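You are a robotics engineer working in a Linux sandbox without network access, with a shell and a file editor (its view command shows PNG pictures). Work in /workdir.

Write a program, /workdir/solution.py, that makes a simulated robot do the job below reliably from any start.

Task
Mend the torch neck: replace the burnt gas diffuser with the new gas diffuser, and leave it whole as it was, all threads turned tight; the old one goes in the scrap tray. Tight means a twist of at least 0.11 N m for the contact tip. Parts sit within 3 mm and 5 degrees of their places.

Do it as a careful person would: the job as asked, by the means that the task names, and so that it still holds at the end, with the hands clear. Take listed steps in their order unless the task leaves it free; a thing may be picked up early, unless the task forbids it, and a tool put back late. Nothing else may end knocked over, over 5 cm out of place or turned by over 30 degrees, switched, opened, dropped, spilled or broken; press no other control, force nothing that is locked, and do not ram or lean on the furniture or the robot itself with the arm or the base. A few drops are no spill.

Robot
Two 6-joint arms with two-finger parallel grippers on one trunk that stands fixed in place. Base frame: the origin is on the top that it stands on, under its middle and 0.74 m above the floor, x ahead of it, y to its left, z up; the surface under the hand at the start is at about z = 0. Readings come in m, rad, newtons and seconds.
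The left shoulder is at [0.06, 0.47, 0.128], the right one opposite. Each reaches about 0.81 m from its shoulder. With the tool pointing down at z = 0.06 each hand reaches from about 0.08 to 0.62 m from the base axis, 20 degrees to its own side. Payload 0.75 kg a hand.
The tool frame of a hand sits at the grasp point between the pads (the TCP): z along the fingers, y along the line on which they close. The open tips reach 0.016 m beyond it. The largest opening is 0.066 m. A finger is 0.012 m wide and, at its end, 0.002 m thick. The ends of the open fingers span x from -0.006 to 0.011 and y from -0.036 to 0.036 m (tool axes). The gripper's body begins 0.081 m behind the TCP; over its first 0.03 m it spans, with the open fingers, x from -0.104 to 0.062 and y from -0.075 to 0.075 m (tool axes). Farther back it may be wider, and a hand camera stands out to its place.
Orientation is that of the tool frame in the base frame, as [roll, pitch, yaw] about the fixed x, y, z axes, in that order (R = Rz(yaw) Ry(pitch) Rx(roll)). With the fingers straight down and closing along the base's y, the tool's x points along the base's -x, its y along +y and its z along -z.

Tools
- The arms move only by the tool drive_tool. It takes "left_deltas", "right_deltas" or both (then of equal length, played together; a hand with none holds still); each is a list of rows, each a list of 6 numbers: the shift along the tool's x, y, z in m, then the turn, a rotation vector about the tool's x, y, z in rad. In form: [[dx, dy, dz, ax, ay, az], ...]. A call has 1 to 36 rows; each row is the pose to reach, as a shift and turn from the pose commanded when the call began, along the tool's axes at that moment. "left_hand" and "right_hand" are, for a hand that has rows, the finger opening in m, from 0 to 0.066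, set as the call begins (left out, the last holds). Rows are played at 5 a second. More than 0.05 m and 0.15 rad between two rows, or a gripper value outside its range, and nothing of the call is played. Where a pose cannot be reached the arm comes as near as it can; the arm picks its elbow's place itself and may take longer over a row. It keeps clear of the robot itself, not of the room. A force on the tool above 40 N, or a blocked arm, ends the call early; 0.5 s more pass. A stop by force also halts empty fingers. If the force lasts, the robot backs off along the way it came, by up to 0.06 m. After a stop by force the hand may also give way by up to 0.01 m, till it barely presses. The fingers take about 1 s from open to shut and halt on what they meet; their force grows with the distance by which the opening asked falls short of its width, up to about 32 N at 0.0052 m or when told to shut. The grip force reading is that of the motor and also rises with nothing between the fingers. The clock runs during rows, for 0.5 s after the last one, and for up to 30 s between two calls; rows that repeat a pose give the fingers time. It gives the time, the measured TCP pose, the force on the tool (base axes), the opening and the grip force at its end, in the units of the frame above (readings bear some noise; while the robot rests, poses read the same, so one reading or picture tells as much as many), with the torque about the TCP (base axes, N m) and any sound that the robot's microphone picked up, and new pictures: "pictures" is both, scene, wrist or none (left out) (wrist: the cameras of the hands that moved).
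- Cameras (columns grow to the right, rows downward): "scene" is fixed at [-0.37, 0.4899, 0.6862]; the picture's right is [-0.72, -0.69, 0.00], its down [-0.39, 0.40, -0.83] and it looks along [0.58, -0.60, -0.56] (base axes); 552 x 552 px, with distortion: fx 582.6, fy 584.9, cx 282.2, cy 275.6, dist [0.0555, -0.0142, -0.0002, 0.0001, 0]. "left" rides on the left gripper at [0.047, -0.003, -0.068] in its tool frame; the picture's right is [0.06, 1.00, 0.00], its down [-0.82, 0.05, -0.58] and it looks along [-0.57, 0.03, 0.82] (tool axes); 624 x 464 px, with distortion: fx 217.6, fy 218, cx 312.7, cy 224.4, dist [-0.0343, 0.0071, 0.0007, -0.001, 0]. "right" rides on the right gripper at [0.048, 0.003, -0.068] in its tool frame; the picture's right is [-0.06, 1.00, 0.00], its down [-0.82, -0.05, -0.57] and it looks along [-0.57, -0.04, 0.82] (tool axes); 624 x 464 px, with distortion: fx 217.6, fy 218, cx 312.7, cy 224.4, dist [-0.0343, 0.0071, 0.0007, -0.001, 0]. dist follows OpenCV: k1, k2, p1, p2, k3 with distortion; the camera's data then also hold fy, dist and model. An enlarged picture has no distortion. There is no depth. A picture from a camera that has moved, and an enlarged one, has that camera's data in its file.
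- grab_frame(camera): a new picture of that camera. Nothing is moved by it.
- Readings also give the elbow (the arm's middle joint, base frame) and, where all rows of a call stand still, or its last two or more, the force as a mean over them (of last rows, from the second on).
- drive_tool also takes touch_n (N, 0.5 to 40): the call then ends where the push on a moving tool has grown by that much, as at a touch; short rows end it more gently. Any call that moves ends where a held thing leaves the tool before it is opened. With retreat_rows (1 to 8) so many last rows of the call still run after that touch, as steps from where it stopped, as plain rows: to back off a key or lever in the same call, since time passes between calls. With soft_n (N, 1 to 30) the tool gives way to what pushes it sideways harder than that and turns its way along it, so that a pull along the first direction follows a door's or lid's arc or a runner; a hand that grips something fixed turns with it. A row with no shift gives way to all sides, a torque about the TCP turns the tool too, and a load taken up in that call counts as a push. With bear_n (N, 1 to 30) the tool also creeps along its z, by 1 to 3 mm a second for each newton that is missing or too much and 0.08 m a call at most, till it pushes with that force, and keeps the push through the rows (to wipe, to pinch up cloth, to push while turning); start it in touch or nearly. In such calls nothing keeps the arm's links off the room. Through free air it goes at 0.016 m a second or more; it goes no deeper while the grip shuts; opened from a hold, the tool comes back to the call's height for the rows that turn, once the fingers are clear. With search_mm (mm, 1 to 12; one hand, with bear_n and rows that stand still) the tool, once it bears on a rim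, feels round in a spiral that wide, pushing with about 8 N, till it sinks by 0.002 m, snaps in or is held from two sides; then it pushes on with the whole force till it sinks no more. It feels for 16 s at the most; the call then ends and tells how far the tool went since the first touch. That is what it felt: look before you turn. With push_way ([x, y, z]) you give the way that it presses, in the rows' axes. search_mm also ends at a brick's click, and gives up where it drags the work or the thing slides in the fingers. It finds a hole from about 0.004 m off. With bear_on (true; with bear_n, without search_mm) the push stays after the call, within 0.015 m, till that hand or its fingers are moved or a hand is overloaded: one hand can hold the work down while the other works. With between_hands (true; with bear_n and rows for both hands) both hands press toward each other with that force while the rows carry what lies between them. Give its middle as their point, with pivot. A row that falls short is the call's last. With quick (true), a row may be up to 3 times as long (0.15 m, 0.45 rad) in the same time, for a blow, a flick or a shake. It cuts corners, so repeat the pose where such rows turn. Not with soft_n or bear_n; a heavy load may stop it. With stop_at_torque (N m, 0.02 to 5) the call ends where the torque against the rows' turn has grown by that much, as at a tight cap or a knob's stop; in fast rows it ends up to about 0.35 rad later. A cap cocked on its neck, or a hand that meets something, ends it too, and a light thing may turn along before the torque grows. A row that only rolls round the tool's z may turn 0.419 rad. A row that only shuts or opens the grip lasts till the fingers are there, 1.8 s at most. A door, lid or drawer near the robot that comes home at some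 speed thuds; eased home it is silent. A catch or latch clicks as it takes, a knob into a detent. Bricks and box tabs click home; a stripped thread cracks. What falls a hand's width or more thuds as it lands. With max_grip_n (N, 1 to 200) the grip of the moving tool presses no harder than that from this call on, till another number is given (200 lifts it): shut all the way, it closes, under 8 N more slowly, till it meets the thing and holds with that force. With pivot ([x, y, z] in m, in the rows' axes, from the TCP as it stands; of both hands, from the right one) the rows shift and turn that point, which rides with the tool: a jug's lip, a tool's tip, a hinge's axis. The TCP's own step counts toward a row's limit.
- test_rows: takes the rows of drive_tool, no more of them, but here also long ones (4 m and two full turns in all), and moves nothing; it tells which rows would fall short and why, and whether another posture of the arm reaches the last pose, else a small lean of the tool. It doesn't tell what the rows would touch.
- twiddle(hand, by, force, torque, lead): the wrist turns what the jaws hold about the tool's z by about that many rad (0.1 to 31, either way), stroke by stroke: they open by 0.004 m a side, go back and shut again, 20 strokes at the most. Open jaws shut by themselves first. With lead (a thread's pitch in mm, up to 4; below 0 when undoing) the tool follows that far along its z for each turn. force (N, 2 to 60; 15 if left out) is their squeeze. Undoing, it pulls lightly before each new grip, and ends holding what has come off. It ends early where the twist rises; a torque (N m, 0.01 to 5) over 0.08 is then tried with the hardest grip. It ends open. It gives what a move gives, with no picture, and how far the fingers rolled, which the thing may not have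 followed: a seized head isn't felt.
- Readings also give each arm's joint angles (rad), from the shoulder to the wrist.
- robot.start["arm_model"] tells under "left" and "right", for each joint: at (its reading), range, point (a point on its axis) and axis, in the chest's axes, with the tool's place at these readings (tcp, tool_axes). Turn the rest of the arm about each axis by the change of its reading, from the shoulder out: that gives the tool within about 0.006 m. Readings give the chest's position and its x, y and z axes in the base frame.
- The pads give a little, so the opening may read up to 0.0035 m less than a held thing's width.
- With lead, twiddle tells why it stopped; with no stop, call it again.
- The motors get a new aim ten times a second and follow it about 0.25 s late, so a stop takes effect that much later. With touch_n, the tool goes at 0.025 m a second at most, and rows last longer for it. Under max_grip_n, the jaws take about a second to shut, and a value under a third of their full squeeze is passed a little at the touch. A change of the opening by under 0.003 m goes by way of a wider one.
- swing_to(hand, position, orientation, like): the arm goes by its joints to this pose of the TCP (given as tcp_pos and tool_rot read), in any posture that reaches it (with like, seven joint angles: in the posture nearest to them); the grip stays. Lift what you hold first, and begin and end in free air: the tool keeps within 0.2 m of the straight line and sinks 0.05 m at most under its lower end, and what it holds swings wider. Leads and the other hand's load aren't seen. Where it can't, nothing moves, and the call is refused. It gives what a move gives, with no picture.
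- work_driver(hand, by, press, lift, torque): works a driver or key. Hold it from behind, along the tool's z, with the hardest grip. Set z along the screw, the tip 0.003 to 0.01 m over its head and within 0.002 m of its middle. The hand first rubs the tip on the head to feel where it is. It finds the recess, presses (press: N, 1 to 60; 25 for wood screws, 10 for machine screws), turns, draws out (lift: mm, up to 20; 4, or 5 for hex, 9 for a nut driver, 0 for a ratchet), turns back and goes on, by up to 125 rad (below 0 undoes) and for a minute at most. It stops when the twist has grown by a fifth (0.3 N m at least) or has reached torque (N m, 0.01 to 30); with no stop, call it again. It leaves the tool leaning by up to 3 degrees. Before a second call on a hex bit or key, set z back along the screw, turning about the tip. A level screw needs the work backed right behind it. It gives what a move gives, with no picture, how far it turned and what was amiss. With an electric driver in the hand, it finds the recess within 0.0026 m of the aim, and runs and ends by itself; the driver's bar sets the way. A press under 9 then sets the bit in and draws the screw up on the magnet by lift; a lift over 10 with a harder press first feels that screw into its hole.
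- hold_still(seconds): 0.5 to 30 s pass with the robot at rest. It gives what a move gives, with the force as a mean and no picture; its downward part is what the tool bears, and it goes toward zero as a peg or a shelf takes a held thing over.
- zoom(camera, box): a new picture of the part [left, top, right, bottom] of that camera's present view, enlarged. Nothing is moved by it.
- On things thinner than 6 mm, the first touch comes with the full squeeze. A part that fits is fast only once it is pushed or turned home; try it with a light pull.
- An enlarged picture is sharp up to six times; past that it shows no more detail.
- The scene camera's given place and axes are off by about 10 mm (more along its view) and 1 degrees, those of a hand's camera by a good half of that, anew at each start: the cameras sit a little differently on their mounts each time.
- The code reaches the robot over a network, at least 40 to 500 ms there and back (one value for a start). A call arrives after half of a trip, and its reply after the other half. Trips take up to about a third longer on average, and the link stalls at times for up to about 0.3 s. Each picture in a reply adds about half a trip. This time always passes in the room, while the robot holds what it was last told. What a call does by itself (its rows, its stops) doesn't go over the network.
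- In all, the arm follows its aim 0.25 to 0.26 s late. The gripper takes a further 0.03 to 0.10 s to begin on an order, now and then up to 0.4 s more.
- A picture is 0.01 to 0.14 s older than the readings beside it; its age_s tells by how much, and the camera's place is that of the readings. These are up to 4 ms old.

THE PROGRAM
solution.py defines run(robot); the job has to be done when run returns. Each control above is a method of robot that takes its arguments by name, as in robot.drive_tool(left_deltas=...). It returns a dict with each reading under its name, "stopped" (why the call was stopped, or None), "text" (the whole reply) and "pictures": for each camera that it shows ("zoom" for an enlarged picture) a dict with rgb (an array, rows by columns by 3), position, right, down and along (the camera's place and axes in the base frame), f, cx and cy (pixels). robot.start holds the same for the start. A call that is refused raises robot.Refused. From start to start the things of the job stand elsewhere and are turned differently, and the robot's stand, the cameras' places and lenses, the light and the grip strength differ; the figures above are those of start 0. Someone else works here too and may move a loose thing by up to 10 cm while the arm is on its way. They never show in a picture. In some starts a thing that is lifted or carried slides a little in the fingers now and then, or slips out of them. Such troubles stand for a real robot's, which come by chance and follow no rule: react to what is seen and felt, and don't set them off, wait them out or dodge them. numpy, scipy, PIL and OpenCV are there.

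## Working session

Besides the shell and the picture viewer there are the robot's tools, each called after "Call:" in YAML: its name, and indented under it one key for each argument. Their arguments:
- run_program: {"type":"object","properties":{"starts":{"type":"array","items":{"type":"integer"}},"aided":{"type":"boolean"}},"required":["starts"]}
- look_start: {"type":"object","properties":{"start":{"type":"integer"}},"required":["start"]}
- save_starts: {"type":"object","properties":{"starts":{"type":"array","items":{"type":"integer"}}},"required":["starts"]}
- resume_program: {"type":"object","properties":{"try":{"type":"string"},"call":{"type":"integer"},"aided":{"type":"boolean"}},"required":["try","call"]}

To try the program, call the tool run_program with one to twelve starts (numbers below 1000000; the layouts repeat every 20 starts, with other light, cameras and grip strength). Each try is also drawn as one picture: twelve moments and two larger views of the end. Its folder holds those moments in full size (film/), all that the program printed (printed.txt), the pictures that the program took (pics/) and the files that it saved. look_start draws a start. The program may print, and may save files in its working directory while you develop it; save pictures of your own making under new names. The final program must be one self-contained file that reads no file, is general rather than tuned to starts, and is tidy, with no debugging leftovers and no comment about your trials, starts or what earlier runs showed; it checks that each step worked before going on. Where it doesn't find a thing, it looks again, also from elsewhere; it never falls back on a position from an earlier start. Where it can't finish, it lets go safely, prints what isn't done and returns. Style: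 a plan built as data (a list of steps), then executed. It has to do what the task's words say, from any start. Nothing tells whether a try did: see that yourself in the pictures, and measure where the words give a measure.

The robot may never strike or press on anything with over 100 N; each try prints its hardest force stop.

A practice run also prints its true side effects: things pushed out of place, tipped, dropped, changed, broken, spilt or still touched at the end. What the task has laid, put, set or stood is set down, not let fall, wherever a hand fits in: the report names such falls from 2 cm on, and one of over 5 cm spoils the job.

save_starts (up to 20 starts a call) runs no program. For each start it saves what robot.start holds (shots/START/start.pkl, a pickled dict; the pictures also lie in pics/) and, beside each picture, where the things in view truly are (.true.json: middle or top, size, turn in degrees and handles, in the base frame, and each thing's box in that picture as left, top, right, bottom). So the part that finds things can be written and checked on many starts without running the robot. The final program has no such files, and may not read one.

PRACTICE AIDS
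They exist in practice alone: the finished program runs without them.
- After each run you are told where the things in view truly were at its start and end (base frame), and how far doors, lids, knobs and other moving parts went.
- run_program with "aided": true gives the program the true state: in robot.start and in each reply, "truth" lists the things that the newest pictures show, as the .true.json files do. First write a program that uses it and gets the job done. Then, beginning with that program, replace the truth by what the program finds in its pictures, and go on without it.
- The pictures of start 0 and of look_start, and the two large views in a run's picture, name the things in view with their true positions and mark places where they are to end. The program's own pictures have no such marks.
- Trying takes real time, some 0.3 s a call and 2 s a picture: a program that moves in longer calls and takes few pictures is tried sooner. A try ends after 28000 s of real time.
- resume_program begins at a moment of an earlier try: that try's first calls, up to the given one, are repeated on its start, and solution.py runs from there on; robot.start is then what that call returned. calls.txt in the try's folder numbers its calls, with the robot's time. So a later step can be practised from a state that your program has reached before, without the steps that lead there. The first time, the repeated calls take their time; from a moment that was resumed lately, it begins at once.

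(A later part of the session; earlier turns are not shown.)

```bash
cd /workdir; wc -l src/*.py dev/*.py; cat src/a_math.py src/b_arm.py
```

```text
    74 src/a_math.py
   211 src/b_arm.py
    49 src/c_solid.py
   240 src/d_fit.py
    95 src/e_parts.py
    76 src/f_colour.py
   166 src/g_world.py
   186 src/h_eyes.py
   348 src/i_skills.py
    21 dev/ba.py
    36 dev/ba2.py
    52 dev/core.py
    28 dev/ctl0.py
    48 dev/ds.py
    27 dev/exp_side.py
    19 dev/fb.py
    20 dev/g1.py
    13 dev/g2.py
    12 dev/g3.py
    14 dev/g4.py
    15 dev/g5.py
    27 dev/g6.py
    15 dev/g7.py
    26 dev/kin.py
    69 dev/lib.py
    10 dev/m.py
    15 dev/mont.py
     7 dev/o.py
    12 dev/plan20.py
    14 dev/plot.py
     4 dev/pulltest.py
    30 dev/pw.py
    16 dev/sv.py
     7 dev/t.py
    17 dev/tab.py
    24 dev/tq.py
    21 dev/tq2.py
    27 dev/tq3.py
    16 dev/tqlib.py
    11 dev/v.py
   134 dev/vis0.py
  2252 total
from functools import cached_property

import cv2
import numpy as np
from scipy.ndimage import gaussian_filter1d
from scipy.spatial.transform import Rotation

X, Y, Z = np.eye(3)
norm = np.linalg.norm


class Trouble(Exception):
    """A step could not be done."""


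# ---------------------------------------------------------------- frames

def turn(vector):
    vector = np.array(vector, float)
    return Rotation.from_rotvec(vector.reshape(-1, 3)).as_matrix().reshape(vector.shape + (3,))


def turn_vector(rot):
    return Rotation.from_matrix(rot).as_rotvec()


def frame(rot=np.eye(3), at=(0, 0, 0)):
    rot, at = np.asarray(rot, float), np.asarray(at, float)
    out = np.zeros(np.broadcast_shapes(rot.shape[:-2], at.shape[:-1]) + (4, 4))
    out[..., :3, :3], out[..., :3, 3], out[..., 3, 3] = rot, at, 1
    return out


def shift(vector):
    return frame(at=vector)


def spin(axis, angle):
    return frame(turn(np.multiply.outer(angle, axis)))


def inverse(pose):
    back = np.swapaxes(pose[..., :3, :3], -1, -2)
    return frame(back, -(back @ pose[..., :3, 3:])[..., 0])


def apply(pose, points):
    return np.asarray(points, float) @ pose[:3, :3].T + pose[:3, 3]


def as_row(pose):
    return np.r_[pose[:3, 3], turn_vector(pose[:3, :3])]


def from_row(row):
    return frame(turn(row[3:]), row[:3])


def unit(vector):
    return vector / (norm(vector, axis=-1, keepdims=True) + 1e-12)


def angle_between(a, b):
    return np.arctan2(norm(np.cross(a, b)), np.dot(a, b))


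def align(a, b):
    """The shortest turn that takes direction a to direction b."""
    axis = np.cross(a, b) if norm(np.cross(a, b)) > 1e-9 else np.cross(a, a[[1, 2, 0]] + X)
    return turn(unit(axis) * angle_between(a, b))


def wrap(angle, period=2 * np.pi):
    return (angle + period / 2) % period - period / 2


# ---------------------------------------------------------------- arms

class Chain:
    """Kinematics of one arm. Joint angles count about +z and +y of the upright arm."""
    LOW = np.array([-2.9, -1.75, 0.1, -2.85, 0.3, -2.85])
    HIGH = np.array([2.9, 1.17, 3.0, 2.85, 2.1, 2.85])

    def __init__(self, model, chest):
        points = np.array(model['point'])
        self.shoulder = points[1] + chest
        elbow = turn(-model['at'][1] * np.array(model['axis'][1])) @ (points[3] - points[1])
        self.upper = np.array([norm(elbow[:2]), 0, elbow[2]])
        self.fore = norm(points[5] - points[3])
        self.hand = norm(model['tcp'] - points[5])

    def links(self, q):
        """Frames of the upper arm, the forearm and the tool."""
        upper = shift(self.shoulder) @ spin(Z, q[..., 0]) @ spin(Y, q[..., 1])
        fore = upper @ shift(self.upper) @ spin(Y, q[..., 2])
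        wrist = fore @ shift(Z * self.fore) @ spin(Z, q[..., 3]) @ spin(Y, q[..., 4])
        return upper, fore, wrist @ spin(Z, q[..., 5]) @ shift(Z * self.hand)

    def tool(self, q):
        return self.links(q)[2]

    def solve(self, pose):
        """Joint angles with the elbow up and the wrist bent forward."""
        wrist = pose[..., :3, 3] - self.hand * pose[..., :3, 2] - self.shoulder
        upper, crook = norm(self.upper), np.arctan2(self.upper[0], self.upper[2])
        cosine = (norm(wrist, axis=-1) ** 2 - upper ** 2 - self.fore ** 2) / (2 * upper * self.fore)
        bend = np.arccos(np.clip(cosine, -1, 1))
        lean = (np.arctan2(norm(wrist[..., :2], axis=-1), wrist[..., 2])
                - np.arctan2(self.fore * np.sin(bend), upper + self.fore * np.cos(bend)))
        waist = np.arctan2(wrist[..., 1], wrist[..., 0])
        rest = inverse(spin(Z, waist) @ spin(Y, lean + bend)) @ pose
        return np.stack([waist, lean - crook, bend + crook,
                         np.arctan2(rest[..., 1, 2], rest[..., 0, 2]),
                         np.arccos(np.clip(rest[..., 2, 2], -1, 1)),
                         np.arctan2(rest[..., 2, 1], -rest[..., 2, 0])], -1)

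    def ease(self, q):
        """How far (rad) a posture is from its nearest limit or from the stretched arm."""
        return np.minimum(np.minimum(q - self.LOW, self.HIGH - q).min(-1), q[..., 2] - 0.45)

    def jacobian(self, q, point):
        """Shift of a point of the tool and turn of the tool, for each joint."""
        here, near = self.tool(q), self.tool(q + 1e-5 * np.eye(6))
        return np.array([np.r_[apply(t, point) - apply(here, point), turn_vector(t[:3, :3] @ here[:3, :3].T)]
                         for t in near]).T / 1e-5


class Arm:
    """One arm with soft, sticking joints, and what the cameras have told about its errors."""

    def __init__(self, robot, side):
        self.robot, self.side, self.sign = robot, side, 1 if side == 'left' else -1
        self.chain = Chain(robot.start['arm_model'][side], np.array(robot.start['chest position']))
        self.offset = np.zeros(6)   # true joint angles less those read
        self.base = np.eye(4)       # what these offsets do not explain, as a motion of the whole arm
        self.held = self.in_hand = None
        self.take(robot.start)
        self.aim = self.q.copy()    # joint angles last commanded
        self.given_mount = inverse(self.read) @ View(robot.start['pictures'][side]).pose
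        self.mount = self.given_mount

    def take(self, reply):
        value = lambda name: np.array(reply[f'{self.side}_{name}'])
        self.read = frame(Rotation.from_euler('xyz', value('tool_rot')).as_matrix(), value('tcp_pos'))
        self.q = self.chain.solve(self.read)
        self.width, self.squeeze = float(value('width')), float(value('finger_force'))
        self.force = value('mean force' if f'{self.side}_mean force' in reply else 'wrist_force')
        self.moment = value('moment')
        self.stopped = reply.get('stopped')

    @property
    def pose(self):
        return self.links(self.q)[2]

    def links(self, q):
        return [self.base @ link for link in self.chain.links(q + self.offset)]

    def joints_for(self, pose):
        return self.chain.solve(inverse(self.base) @ pose) - self.offset

    def correct(self, motion):
        """Takes in that the tool is truly moved by this much from where it was believed to be."""
        true = motion @ self.pose
        effect = self.chain.jacobian(self.q + self.offset, np.zeros(3))
        rest = np.diag(np.repeat([0.003, 0.008], 3) / 0.015) ** 2
        self.offset = self.offset + effect.T @ np.linalg.solve(effect @ effect.T + rest, self.miss(true, np.zeros(3)))
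        self.base = true @ inverse(self.chain.tool(self.q + self.offset))

    def slack(self, q):
        """By how much the command has to lead each joint to move it down, and to move it up."""
        reach = self.chain.upper[2] * np.sin(q[1] + 0.2) + self.chain.fore * np.sin(q[1] + q[2])
        return (np.array([-0.001, -0.010 - 0.065 * reach, -0.016, -0.001, -0.002, -0.002]),
                np.array([0.001, -0.002, -0.004, 0.001, 0.002, 0.002]))

    def drive(self, rows, **options):
        """One call of drive_tool, with rows given as poses relative to the one commanded."""
        target = self.chain.tool(self.aim) @ rows[-1]
        deltas = [[float(v) for v in as_row(row)] for row in rows]
        if 'width' in options:
            options[f'{self.side}_hand'] = float(options.pop('width'))
        self.take(self.robot.drive_tool(**{f'{self.side}_deltas': deltas}, **options))
        self.note_lead(np.mean(self.slack(self.q), axis=0) if self.stopped else self.chain.solve(target) - self.q)

    def note_lead(self, lead):
        """Notes by how much the command leads the joints, as far as the motors' torque bears that out."""
        torque = -self.force @ self.chain.jacobian(self.q, -self.chain.hand * Z)[:3]
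        felt = np.array([-0.0142, -0.0093]) + np.array([0.0068, 0.0033]) * torque[1:3]
        self.aim = self.q + np.r_[lead[0], np.clip(lead[1:3], felt - 0.005, felt + 0.005), lead[3:]]
        if D.moves: print('        lead', np.round(lead[1:3] * 1e3), 'felt', np.round(felt * 1e3)) #dbg

    def command(self, aims, **options):
        """Commands a list of postures, cut into rows of an easy pace."""
        aims, steps = [self.aim, *aims], []
        for a, b in zip(aims, aims[1:]):
            step = as_row(inverse(self.chain.tool(a)) @ self.chain.tool(b))
            count = int(max(norm(step[:3]) / 0.03, np.abs(b - a).sum() / 0.14)) + 1
            steps += list(np.linspace(a, b, count + 1)[1:])
        for first in range(0, len(steps), 35):
            rows = inverse(self.chain.tool(self.aim)) @ self.chain.tool(np.array(steps[first:first + 35]))
            self.drive([*rows, rows[-1]], **options)
            if self.stopped:
                return

    def follow(self, postures, free=True, **options):
        """Moves through postures, leading each joint by its slack."""
        before, lead, aims = self.q, self.aim - self.q, []
        for last, q in zip([self.q, *postures], postures):
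            down, up = self.slack(q)
            share = np.clip(np.abs(q - last) / 0.002, 0, 1)
            lead = lead + share * (np.where(q > last, up, down) - lead)
            aims.append(q + lead)
        self.command(aims, **options)
        note_move(self, before, q, last) #dbg
        if free and not self.stopped:
            self.learn_lead(before, q > last)

    def learn_lead(self, before, rising):
        """After a move in free air, a joint that has moved trails its command by just its slack."""
        down, up = self.slack(self.q)
        self.note_lead(np.where(np.abs(self.q - before) > 0.003, np.where(rising, up, down),
                                np.clip(self.aim - self.q, down, up)))

    def line(self, goal, step=0.01, **options):
        """Moves the tool straight to a pose."""
        start = self.pose
        way = as_row(inverse(start) @ goal)
        count = int(max(norm(way[:3]) / step, norm(way[3:]) / 0.1)) + 1
        self.follow([self.joints_for(start @ from_row(way * k / count)) for k in range(1, count + 1)], **options)

    def miss(self, goal, point):
        """What a point of the tool lacks of its place at the goal, and the turn that is lacking."""
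        pose = self.pose
        return np.r_[apply(goal, point) - apply(pose, point), turn_vector(goal[:3, :3] @ pose[:3, :3].T)]

    def settle(self, goal, point=(0, 0, 0), across=0.0006, height=0.002, angle=0.012, tries=6):
        """Small corrections until a point of the tool is within these bounds of its place at the goal."""
        bounds = np.array([across, across, height, angle, angle, angle])
        for _ in range(tries):
            miss = self.miss(goal, point) / bounds
            if max(norm(miss[:2]), abs(miss[2]), norm(miss[3:])) < 1:
                return
            effect = self.chain.jacobian(self.q, point) / bounds[:, None]
            others = np.delete(effect, 1, axis=1)
            change = np.linalg.lstsq(others, miss, rcond=1e-4)[0]
            if norm(others @ change - miss) < 0.5:
                change = np.insert(change, 1, 0)    # the stickiest joint, the shoulder, can stay
            else:
                change = np.linalg.lstsq(effect, miss, rcond=1e-4)[0]
            self.follow([self.q + change * (0.9 if norm(miss) > 3 else 0.6)])

    def lower(self, goal, point, step=0.003, push=0.004):
        """Feels its way down to a pose in short steps. Where it stalls, it leads by up to `push` more.
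        Gives the height that is still lacking."""
        lead = step
        while True:
            before, lacking = self.q, -self.miss(goal, point)[2]
            if lacking < 0.0007:
                return lacking
            asked = min(lead, lacking + lead - step)
            target = self.joints_for(shift(Z * (lacking - asked)) @ goal)
            self.follow([target], free=False)
            sunk = lacking + self.miss(goal, point)[2]
            if self.stopped or (sunk < 0.0007 and lead >= step + push):
                return lacking - sunk
            if sunk > 0.6 * asked:
                self.learn_lead(before, target > before)
            lead = step if sunk > 0.6 * asked else min(lead + 0.002, step + push)

    def slide(self, goal, point, tries=7):
        """Keeps pressing on a rim while it slides toward the goal's axis; tells whether the part has sunk."""
        start = self.miss(goal, point)[2]
        for _ in range(tries):
            miss = self.miss(goal, point)
            step = np.r_[unit(miss[:2]) * np.clip(norm(miss[:2]), 0.0006, 0.0012), np.zeros(4)]
            self.command([self.aim + np.linalg.solve(self.chain.jacobian(self.q, point), step)])
            if self.stopped or self.miss(goal, point)[2] - start > 0.0015:
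                break
        return self.miss(goal, point)[2] - start > 0.0015

    def relax(self):
        """Stops pushing on whatever the hand touches."""
        self.command([self.q + np.mean(self.slack(self.q), axis=0)])

    def fingers(self, width, **options):
        self.drive([np.eye(4)], width=width, **options)
```

```bash
cd /workdir; cat src/g_world.py src/h_eyes.py
```

```text
# ---------------------------------------------------------------- what stands where, and room to move

class Part:
    """A part of the torch neck. Lengths are in m, heights on the part count from its foot."""

    def __init__(self, name, shape, colour, radius, length, grip, seat, mouth, mounted=True):
        self.name, self.shape, self.colour, self.radius, self.length = name, shape, colour, radius, length
        self.grip = grip        # height at which it is gripped
        self.seat = seat        # height of its foot when it is on the torch
        self.mouth = mouth      # height of its foot when it is just free of the torch
        self.mounted = mounted
        self.pose = None        # None while it is in a hand or lost

    @property
    def opening(self):
        return 2 * self.radius + 0.018

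    @property
    def rise(self):
        """How far a hand goes straight up to be clear, with the part or of it."""
        return max(self.mouth - self.seat + 0.02, 0.045)


def hand_balls(width):
    """Balls (middle in the tool frame, radius) that cover the hand and the room it needs."""
    balls = []
    for back, count in ((0.002, 2), (0.01, 2), (0.022, 2), (0.038, 2), (0.056, 3), (0.076, 3)):
        thick, half = min(0.001 + 0.25 * back, 0.013), 0.005 + 0.28 * back
        for x in 0.004 - 0.06 * back + np.linspace(-1, 1, count) * (half - 0.8 * thick):
            balls += [(x, side * (width / 2 + thick), FINGER_END - back, thick + 0.002 + 0.06 * back) for side in (1, -1)]
    balls += [(x, y, -0.092, 0.028) for x in (-0.008, 0.008) for y in np.linspace(-0.063, 0.063, 5)]
    balls += [(0, 0, z, 0.045) for z in (-0.13, -0.17, -0.21)]
    balls += [(0.055, 0, -0.082, 0.022), (-0.05, 0, -0.13, 0.03), (-0.088, 0.01, -0.124, 0.038), (-0.088, -0.01, -0.124, 0.038)]
    return np.array(balls)


def arm_balls(arm, q, width, load=True):
    """Middles and radii of the balls that cover an arm in postures q."""
    _, fore, tool = arm.links(q)
    hand = hand_balls(width)
    if load and arm.held:
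        part = arm.held
        spine = apply(arm.in_hand, np.outer(np.linspace(0.2, 0.8, 4) * part.length, Z))
        hand = np.vstack([hand, np.c_[spine, np.full(4, part.radius + 0.003)]])
    limb = np.c_[np.outer(np.linspace(0, 0.26, 6), Z), np.full(6, 0.055)]
    middles = [balls[:, :3] @ np.swapaxes(pose[..., :3, :3], -1, -2) + pose[..., None, :3, 3]
               for pose, balls in ((tool, hand), (fore, limb))]
    return np.concatenate(middles, -2), np.r_[hand[:, 3], limb[:, 3]]


def leaflet_solid(points):
    x, y, z = np.moveaxis(points, -1, 0)
    return np.max([np.abs(x) - 0.21, 0.485 * z - 0.874 * (y + 0.096), 0.17 * z + 0.985 * (y - 0.096), z - 0.265], axis=0) - 0.006


def tray_solid(points):
    outer = box(shift(Z * 0.015), [0.067, 0.052, 0.015])(points)
    return np.maximum(outer, -box(shift(Z * 0.1), [0.052, 0.037, 0.097])(points))


class World:
    TRUNK = union([drum(np.eye(4), 0.052, 0.045), rod([0, 0, 0.05], [-0.01, 0, 0.07], 0.04),
                   rod([0, 0, 0.05], [-0.16, 0, 0.6], 0.03)])
    TORCH = union([box(shift([0, 0.055, 0.004]), [0.04, 0.06, 0.009]), rod([0, 0, 0.1], [0, 0.08, 0.02], 0.014),
                   box(shift([0, 0.05, 0.047]) @ spin(X, np.pi / 4), [0.025, 0.024, 0.024]),
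                   rod([0, 0, 0.1], [0, 0, 0.12], 0.0135), rod([0, 0, 0.13], [0, 0, 0.165], 0.0105)])
    FURNITURE = {'tray': (TRAY, tray_solid), 'leaflet': (LEAFLET, leaflet_solid),
                 'block': (BLOCK, box(shift(Z * 0.01), [0.048, 0.028, 0.01]))}

    def __init__(self, arms):
        self.arms, self.torch, self.places, self.strays = arms, None, {}, []
        self.parts = {part.name: part for part in (
            Part('shroud', shroud_shape(), 'brown', 0.0134, 0.078, 0.038, 0.132, 0.208),
            Part('tip', tip_shape(), 'brown', 0.007, 0.042, 0.018, 0.166, 0.174),
            Part('burnt diffuser', diffuser_shape(SOOT), 'brown', 0.01, 0.024, 0.014, 0.15, 0.174),
            Part('new diffuser', diffuser_shape(GREY), 'white', 0.01, 0.024, 0.014, 0.15, 0.174, mounted=False))}

    def seat(self, part):
        return self.torch @ shift(Z * part.seat)

    def torch_shape(self, without=None):
        shape = stand_shape() + neck_shape()
        if self.parts['shroud'].mounted:
            return shape if without is self.parts['shroud'] else shape + self.parts['shroud'].shape.at(shift(Z * 0.132))
        for part in self.parts.values():
            if part.mounted and part is not without:
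                shape += part.shape.at(inverse(self.torch) @ part.pose)
        return shape + stud_shape()

    def things(self, without=None):
        """The solids on the table."""
        solids = [World.TRUNK, placed(self.torch, World.TORCH), *self.strays]
        solids += [placed(pose, self.FURNITURE[name][1]) for name, pose in self.places.items()]
        return solids + [drum(part.pose, part.radius, part.length) for part in self.parts.values()
                         if part.pose is not None and part is not without]

    def obstacles(self, arm, without=None):
        """Everything that this arm has to keep clear of."""
        solids = self.things(without) + [lambda points: np.minimum(points[..., 2], 0.6 - np.abs(points[..., 1]))]
        for other in self.arms:
            if other is not arm:
                upper, fore, tool = other.links(other.q)
                wrist, palm = apply(tool, -0.2 * Z), apply(tool, -0.1 * Z)
                solids += [rod(upper[:3, 3] * [1, 1, 0], upper[:3, 3], 0.115), rod(fore[:3, 3], wrist, 0.05),
                           rod(palm, apply(tool, -0.13 * Z), 0.115), rod(palm, apply(tool, 0.02 * Z), 0.05)]
        return union(solids + [rod(arm.chain.shoulder * [1, 1, -1], arm.chain.shoulder * [1, 1, 0], 0.115)])

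    def room(self, arm, q, width, without=None):
        """The least gap between the arm in postures q and anything else."""
        middles, radii = arm_balls(arm, q, width)
        return (self.obstacles(arm, without)(middles) - radii).min(-1)

    def route(self, arm, goal, without=None):
        """Postures that lead from the present one to the goal, well clear of everything."""
        random, start = np.random.default_rng(0), arm.q
        ends = np.array([start, goal])
        end_room = self.room(arm, ends, arm.width, without)
        routes = [ends]
        for _ in range(300):
            share = np.sort(random.uniform(-0.2, 1.2, random.integers(1, 3))).clip(0, 1)
            vias = arm.chain.tool(start + np.outer(share, goal - start))
            inward = unit((arm.chain.shoulder - vias[:, :3, 3]) * [1, 1, 0])
            vias[:, :3, 3] += random.uniform(0.2, 1) * (inward * random.uniform(0, 0.25, (len(share), 1))
                                                        + Z * random.uniform(0, 0.3, (len(share), 1))
                                                        + random.normal(0, 0.04, (len(share), 3)))
            routes.append(np.vstack([start, np.clip(arm.chain.solve(vias), arm.chain.LOW, arm.chain.HIGH), goal]))
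        weights = np.array([0.45, 0.45, 0.35, 0.12, 0.2, 0.08])
        best = (-np.inf, None)
        for corners in sorted(routes, key=lambda c: norm(np.diff(c, axis=0) * weights, axis=1).sum()):
            path = np.vstack([np.linspace(a, b, int(norm((b - a) * weights) / 0.015) + 2)[1:]
                              for a, b in zip(corners, corners[1:])])
            wanted = np.minimum((end_room + 0.2 * norm((path[:, None] - ends) * weights, axis=-1)).min(1), 0.025)
            spare = (self.room(arm, path, arm.width, without) - wanted).min()
            best = max(best, (spare, path), key=lambda entry: entry[0])
            if spare > -0.002:
                break
        if best[0] < -0.015:
            raise Trouble(f'no clear way for the {arm.side} arm')
        return best[1]


TILTS = np.radians([-60, -45, -30, -15, 0, 15, 25, 35, 45, 60])
HEADINGS = np.radians(np.arange(0, 360, 15))
PAD = np.array([0.004, 0, 0.011])   # the point between the finger ends through which a part's axis runs


def hold(part, tilt):
    """The pose of a part in the tool frame when it is gripped with the tool tilted from its axis."""
    return shift(PAD) @ spin(Y, np.pi + tilt) @ shift(-Z * part.grip)


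def stances(world, arm, part, pose, in_hand):
    """For each way of holding a part (rows) and each turn of it about its axis (columns): the tool's
    pose when the part is at `pose`, and a mark for it that is below zero where it will not do."""
    tools = pose @ spin(Z, HEADINGS) @ inverse(in_hand)[:, None]
    q = arm.joints_for(shift(np.outer(np.linspace(0, part.rise, 3), Z))[:, None, None] @ tools)
    ease = arm.chain.ease(q).min(0)
    marks = np.minimum(ease / 0.25, 1)
    usable = ease > 0
    middles, radii = arm_balls(arm, q[:, usable], part.opening, load=False)
    gaps = world.obstacles(arm, part)(middles) - radii
    room = (gaps / np.interp(radii, [0.004, 0.025], [0.004, 0.025])).min((0, 2))
    marks[usable] = np.minimum(marks[usable], room) * (1 - 0.06 * np.abs(q[0][usable][:, [3, 5]]).sum(1))
    return tools, marks


# ---------------------------------------------------------------- looking

class Eyes:
    """Keeps the world and the arms' poses up to date from the hand cameras."""
    FAR, NEAR = (0.006, 0.03), (0.002, 0.01)    # how far off (m, rad) an arm may be after a long or a short move

    def __init__(self, robot, world):
        self.robot, self.world = robot, world
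        self.lenses = {arm: View(robot.start['pictures'][arm.side]) for arm in world.arms}
        self.overview = []

    def look(self, arm, at=None, radius=0.0):
        """A hand camera's whole view, or a view enlarged on a ball around a point."""
        if at is None:
            view = View(self.robot.grab_frame(camera=arm.side)['pictures'][arm.side])
        else:
            lens = self.lenses[arm]
            lens.pose = arm.pose @ arm.mount
            share = np.clip(lens.f[1] * radius / norm(at - lens.pose[:3, 3]) / lens.size[1], 1 / 12, 1 / 2)
            middle = np.clip(lens.pixels(at), share * lens.size, (1 - share) * lens.size)
            corners = [int(round(v)) for v in np.r_[middle - share * lens.size, middle + share * lens.size]]
            view = View(self.robot.zoom(camera=arm.side, box=corners)['pictures']['zoom'])
        view.pose = arm.pose @ arm.mount @ inverse(arm.read @ arm.given_mount) @ view.pose
        view.screen = [placed(arm.pose, fingers_solid(arm.width))]
        return view

    def load(self, arm):
        return [placed(arm.pose @ arm.in_hand, arm.held.shape.solid)] if arm.held else []

    def calibrate(self, arm):
        """Finds where the camera sits on the hand, from the finger ends."""
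        views, shapes = [], []
        for width in (0.012, 0.05):
            arm.fingers(width)
            arm.mount = arm.given_mount
            view = self.look(arm, apply(arm.pose, [0.004, 0, FINGER_END]), 0.029)
            view.pose, view.screen = inverse(arm.pose) @ view.pose, []
            views.append(view)
            shapes.append(fingers_shape(arm.width))
        fit = Fit(views, shapes, np.eye(4), views[0].pose, [0.006] * 3 + [0.008] * 3)
        note('fingers', arm, fit) #dbg
        if fit.support < 0.5:
            raise Trouble(f'the {arm.side} camera does not show the fingers clearly')
        arm.mount = inverse(fit.pose) @ arm.given_mount

    def map_table(self, views):
        """Finds the torch and the things that stand about in views from above."""
        world, plate = self.world, PLATE.find(views)
        if plate is None:
            raise Trouble('the torch is not to be seen')
        guesses = [plate @ spin(Z, yaw) @ shift(-0.055 * Y) for yaw in (0, np.pi)]
        spread = [0.013, 0.013, 0.006, 0.03, 0.03, 0.06]
        sightings = [view for view in views if PLATE.shown(view, plate)]
        fits = max(([Fit([view], world.torch_shape(), guess, guess @ shift(0.1 * Z), spread) for view in sightings]
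                    for guess in guesses), key=lambda row: sum(fit.support for fit in row))
        for fit in fits: note('torch', None, fit) #dbg
        fits = [fit for fit in fits if fit.support > 0.45]
        if not fits:
            raise Trouble('the torch is not to be made out')
        top = np.mean([apply(fit.pose, 0.17 * Z) for fit in fits], axis=0)
        across = np.mean([fit.pose[:3, 0] for fit in fits], axis=0)
        world.torch = on_table(top[0], top[1], np.arctan2(across[1], across[0]))
        for fit in fits:
            fit.views[0].pose = world.torch @ inverse(fit.pose) @ fit.views[0].pose
        for part in world.parts.values():
            if part.mounted:
                part.pose = world.seat(part)
        places = {name: panel.find(views) for name, (panel, _) in world.FURNITURE.items()}
        world.places = {name: pose for name, pose in places.items() if pose is not None}
        self.overview = views

    def fix(self, arm, doubt, close=None):
        """Corrects the arm's pose by the torch, if wanted from a close view that is centred on some height."""
        world, views = self.world, []
        if doubt == self.FAR:
            views.append(self.look(arm))
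        views.append(self.look(arm, apply(world.torch, Z * (close or 0.165)), 0.03 if close else 0.055))
        fit = Fit(views, world.torch_shape(), world.torch, arm.pose, np.repeat(doubt, 3), self.load(arm))
        note('fix', arm, fit) #dbg
        if fit.support > 0.4:
            arm.correct(world.torch @ inverse(fit.pose))
        elif doubt == self.NEAR:
            self.fix(arm, self.FAR)
        else:
            raise Trouble(f'the {arm.side} camera does not show the torch clearly')

    def check_grip(self, arm):
        """Measures how the part sits in the fingers, in which it may have slid or swung."""
        part, pose = arm.held, arm.pose @ arm.in_hand
        view = self.look(arm, apply(pose, Z * part.length / 2), 0.55 * part.length + 0.014)
        pivot = arm.pose @ frame(np.c_[np.cross(Y, arm.in_hand[:3, 2]), Y, arm.in_hand[:3, 2]], PAD)
        pivot[:3, :3] = Rotation.from_matrix(pivot[:3, :3]).as_matrix()
        fits = []
        for scale in (1, 2.5):
            spread = [0.0015 * scale, 0.0004, (0.002 + 0.07 * part.length) * scale, 0.012, 0.07 * scale ** 1.5, 0.012]
            fits.append(Fit([view], part.shape, pose, pivot, spread))
            note('grip', arm, fits[-1]) #dbg
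            if fits[-1].support > 0.65:
                break
        fit = max(fits, key=lambda fit: fit.support)
        if fit.support < 0.35:
            raise Trouble(f'the {part.name} is not to be seen in the fingers')
        arm.in_hand = inverse(arm.pose) @ fit.pose

    def on_torch(self, arm, part, guess):
        """Tells whether a part is on the torch, and if so notes how high it stands and how it is turned."""
        view = self.look(arm, apply(guess, Z * part.length / 2), 0.5 * part.length + 0.008)
        turning = 0.25 * (part.name == 'tip')
        fit = Fit([view], part.shape, guess, guess, [0.0004, 0.0004, 0.002, 0.004, 0.004, turning],
                  [self.world.torch_shape(part).at(self.world.torch).solid])
        note('on torch ' + part.name, arm, fit) #dbg
        if fit.support > 0.45:
            part.pose, part.mounted = guess @ from_row(as_row(inverse(guess) @ fit.pose) * [0, 0, 1, 0, 0, 1]), True
        return fit.support > 0.45

    def measure(self, arm, part):
        if not self.on_torch(arm, part, part.pose):
            raise Trouble(f'the {part.name} is not to be seen on the torch')

    def spots(self, view, part):
        """Places on the table where a view shows a spot of the part's colour and size."""
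        _, _, stats, middles = cv2.connectedComponentsWithStats(view.masks[part.colour].astype('u1'))
        if len(middles) < 2:
            return []
        places = view.on_level(middles[1:], part.radius)
        depth = (places - view.pose[:3, 3]) @ view.pose[:3, 2]
        share = stats[1:, cv2.CC_STAT_AREA] * depth ** 2 / (view.f[0] ** 2 * 2 * part.radius * part.length)
        keep = within_work_area(places) & (share > 0.15) & (share < 4)
        places, share = places[keep], share[keep]
        keep = view.clear(places, self.world.things(part)[2:]) if len(places) else []
        return list(places[keep][np.argsort(np.abs(np.log(share[keep])))][:4])

    def sight(self, arm, part, guess, doubt):
        """Looks closely at a part on the table; tells whether it is there, and notes its pose."""
        middle = apply(guess, Z * part.length / 2)
        view = self.look(arm, middle, 0.5 * part.length + 0.008 + 2.5 * doubt[0])
        fit = Fit([view], part.shape, guess, shift(middle), np.repeat(doubt, 3) * [1, 1, 1, 1, 1, 0],
                  self.world.things(part)[1:2])
        note('sight ' + part.name, arm, fit) #dbg
        if fit.support < 0.45:
            return False
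        found = apply(fit.pose, Z * part.length / 2)
        part.pose = shift((found - middle) * [1, 1, 0]) @ guess
        if norm(found - view.pose[:3, 3]) < 0.2:
            arm.correct(part.pose @ inverse(fit.pose))
        return True

    def spot(self, arm, part, view=None):
        """Looks for a part in all that a hand's camera shows."""
        for place in self.spots(view or self.look(arm), part):
            if self.sight(arm, part, on_table(place[0], place[1]), self.FAR):
                return True
        return False

    def sight_tray(self, arm, anew):
        """Finds the tray in a hand camera's view, near its last place or anew; tells whether it is there."""
        view = self.look(arm)
        guess = TRAY.find([view]) if anew else self.world.places.get('tray')
        if guess is None:
            return False
        fit = Fit([view], tray_shape(), guess, guess, [0.012, 0.012, 0.005, 0.02, 0.02, 0.1], self.load(arm))
        note('tray', arm, fit) #dbg
        if fit.support > 0.55:
            self.world.places['tray'] = on_table(*fit.pose[:2, 3], np.arctan2(fit.pose[1, 0], fit.pose[0, 0]))
        return fit.support > 0.55

    def bare(self, views, places, radius):
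        """Which places the views show as bare table, out to that radius."""
        disc = np.vstack([circle(16) * radius * k / 3 for k in range(4)])
        shares = []
        for view in views:
            pixels = view.pixels(places[:, None] + disc)
            shares.append((view.sample(view.masks['table'], pixels) & view.shows(pixels)).mean(1))
        return np.max(shares, axis=0) > 0.96

    def still_bare(self, arm, place):
        """Tells whether nothing has come to stand on a place under the hand."""
        view = self.look(arm)
        disc = place[:3, 3] + np.vstack([circle(6 * k) * 0.006 * k for k in range(1, 6)])
        pixels = view.pixels(disc[view.clear(disc, self.load(arm))])
        pixels = pixels[view.shows(pixels)]
        foreign = np.any([view.sample(view.masks[colour], pixels) for colour in ('red', 'white', 'wood')], axis=0)
        print('   foreign', foreign.sum(), len(pixels)) #dbg
        return foreign.sum() < 4
```

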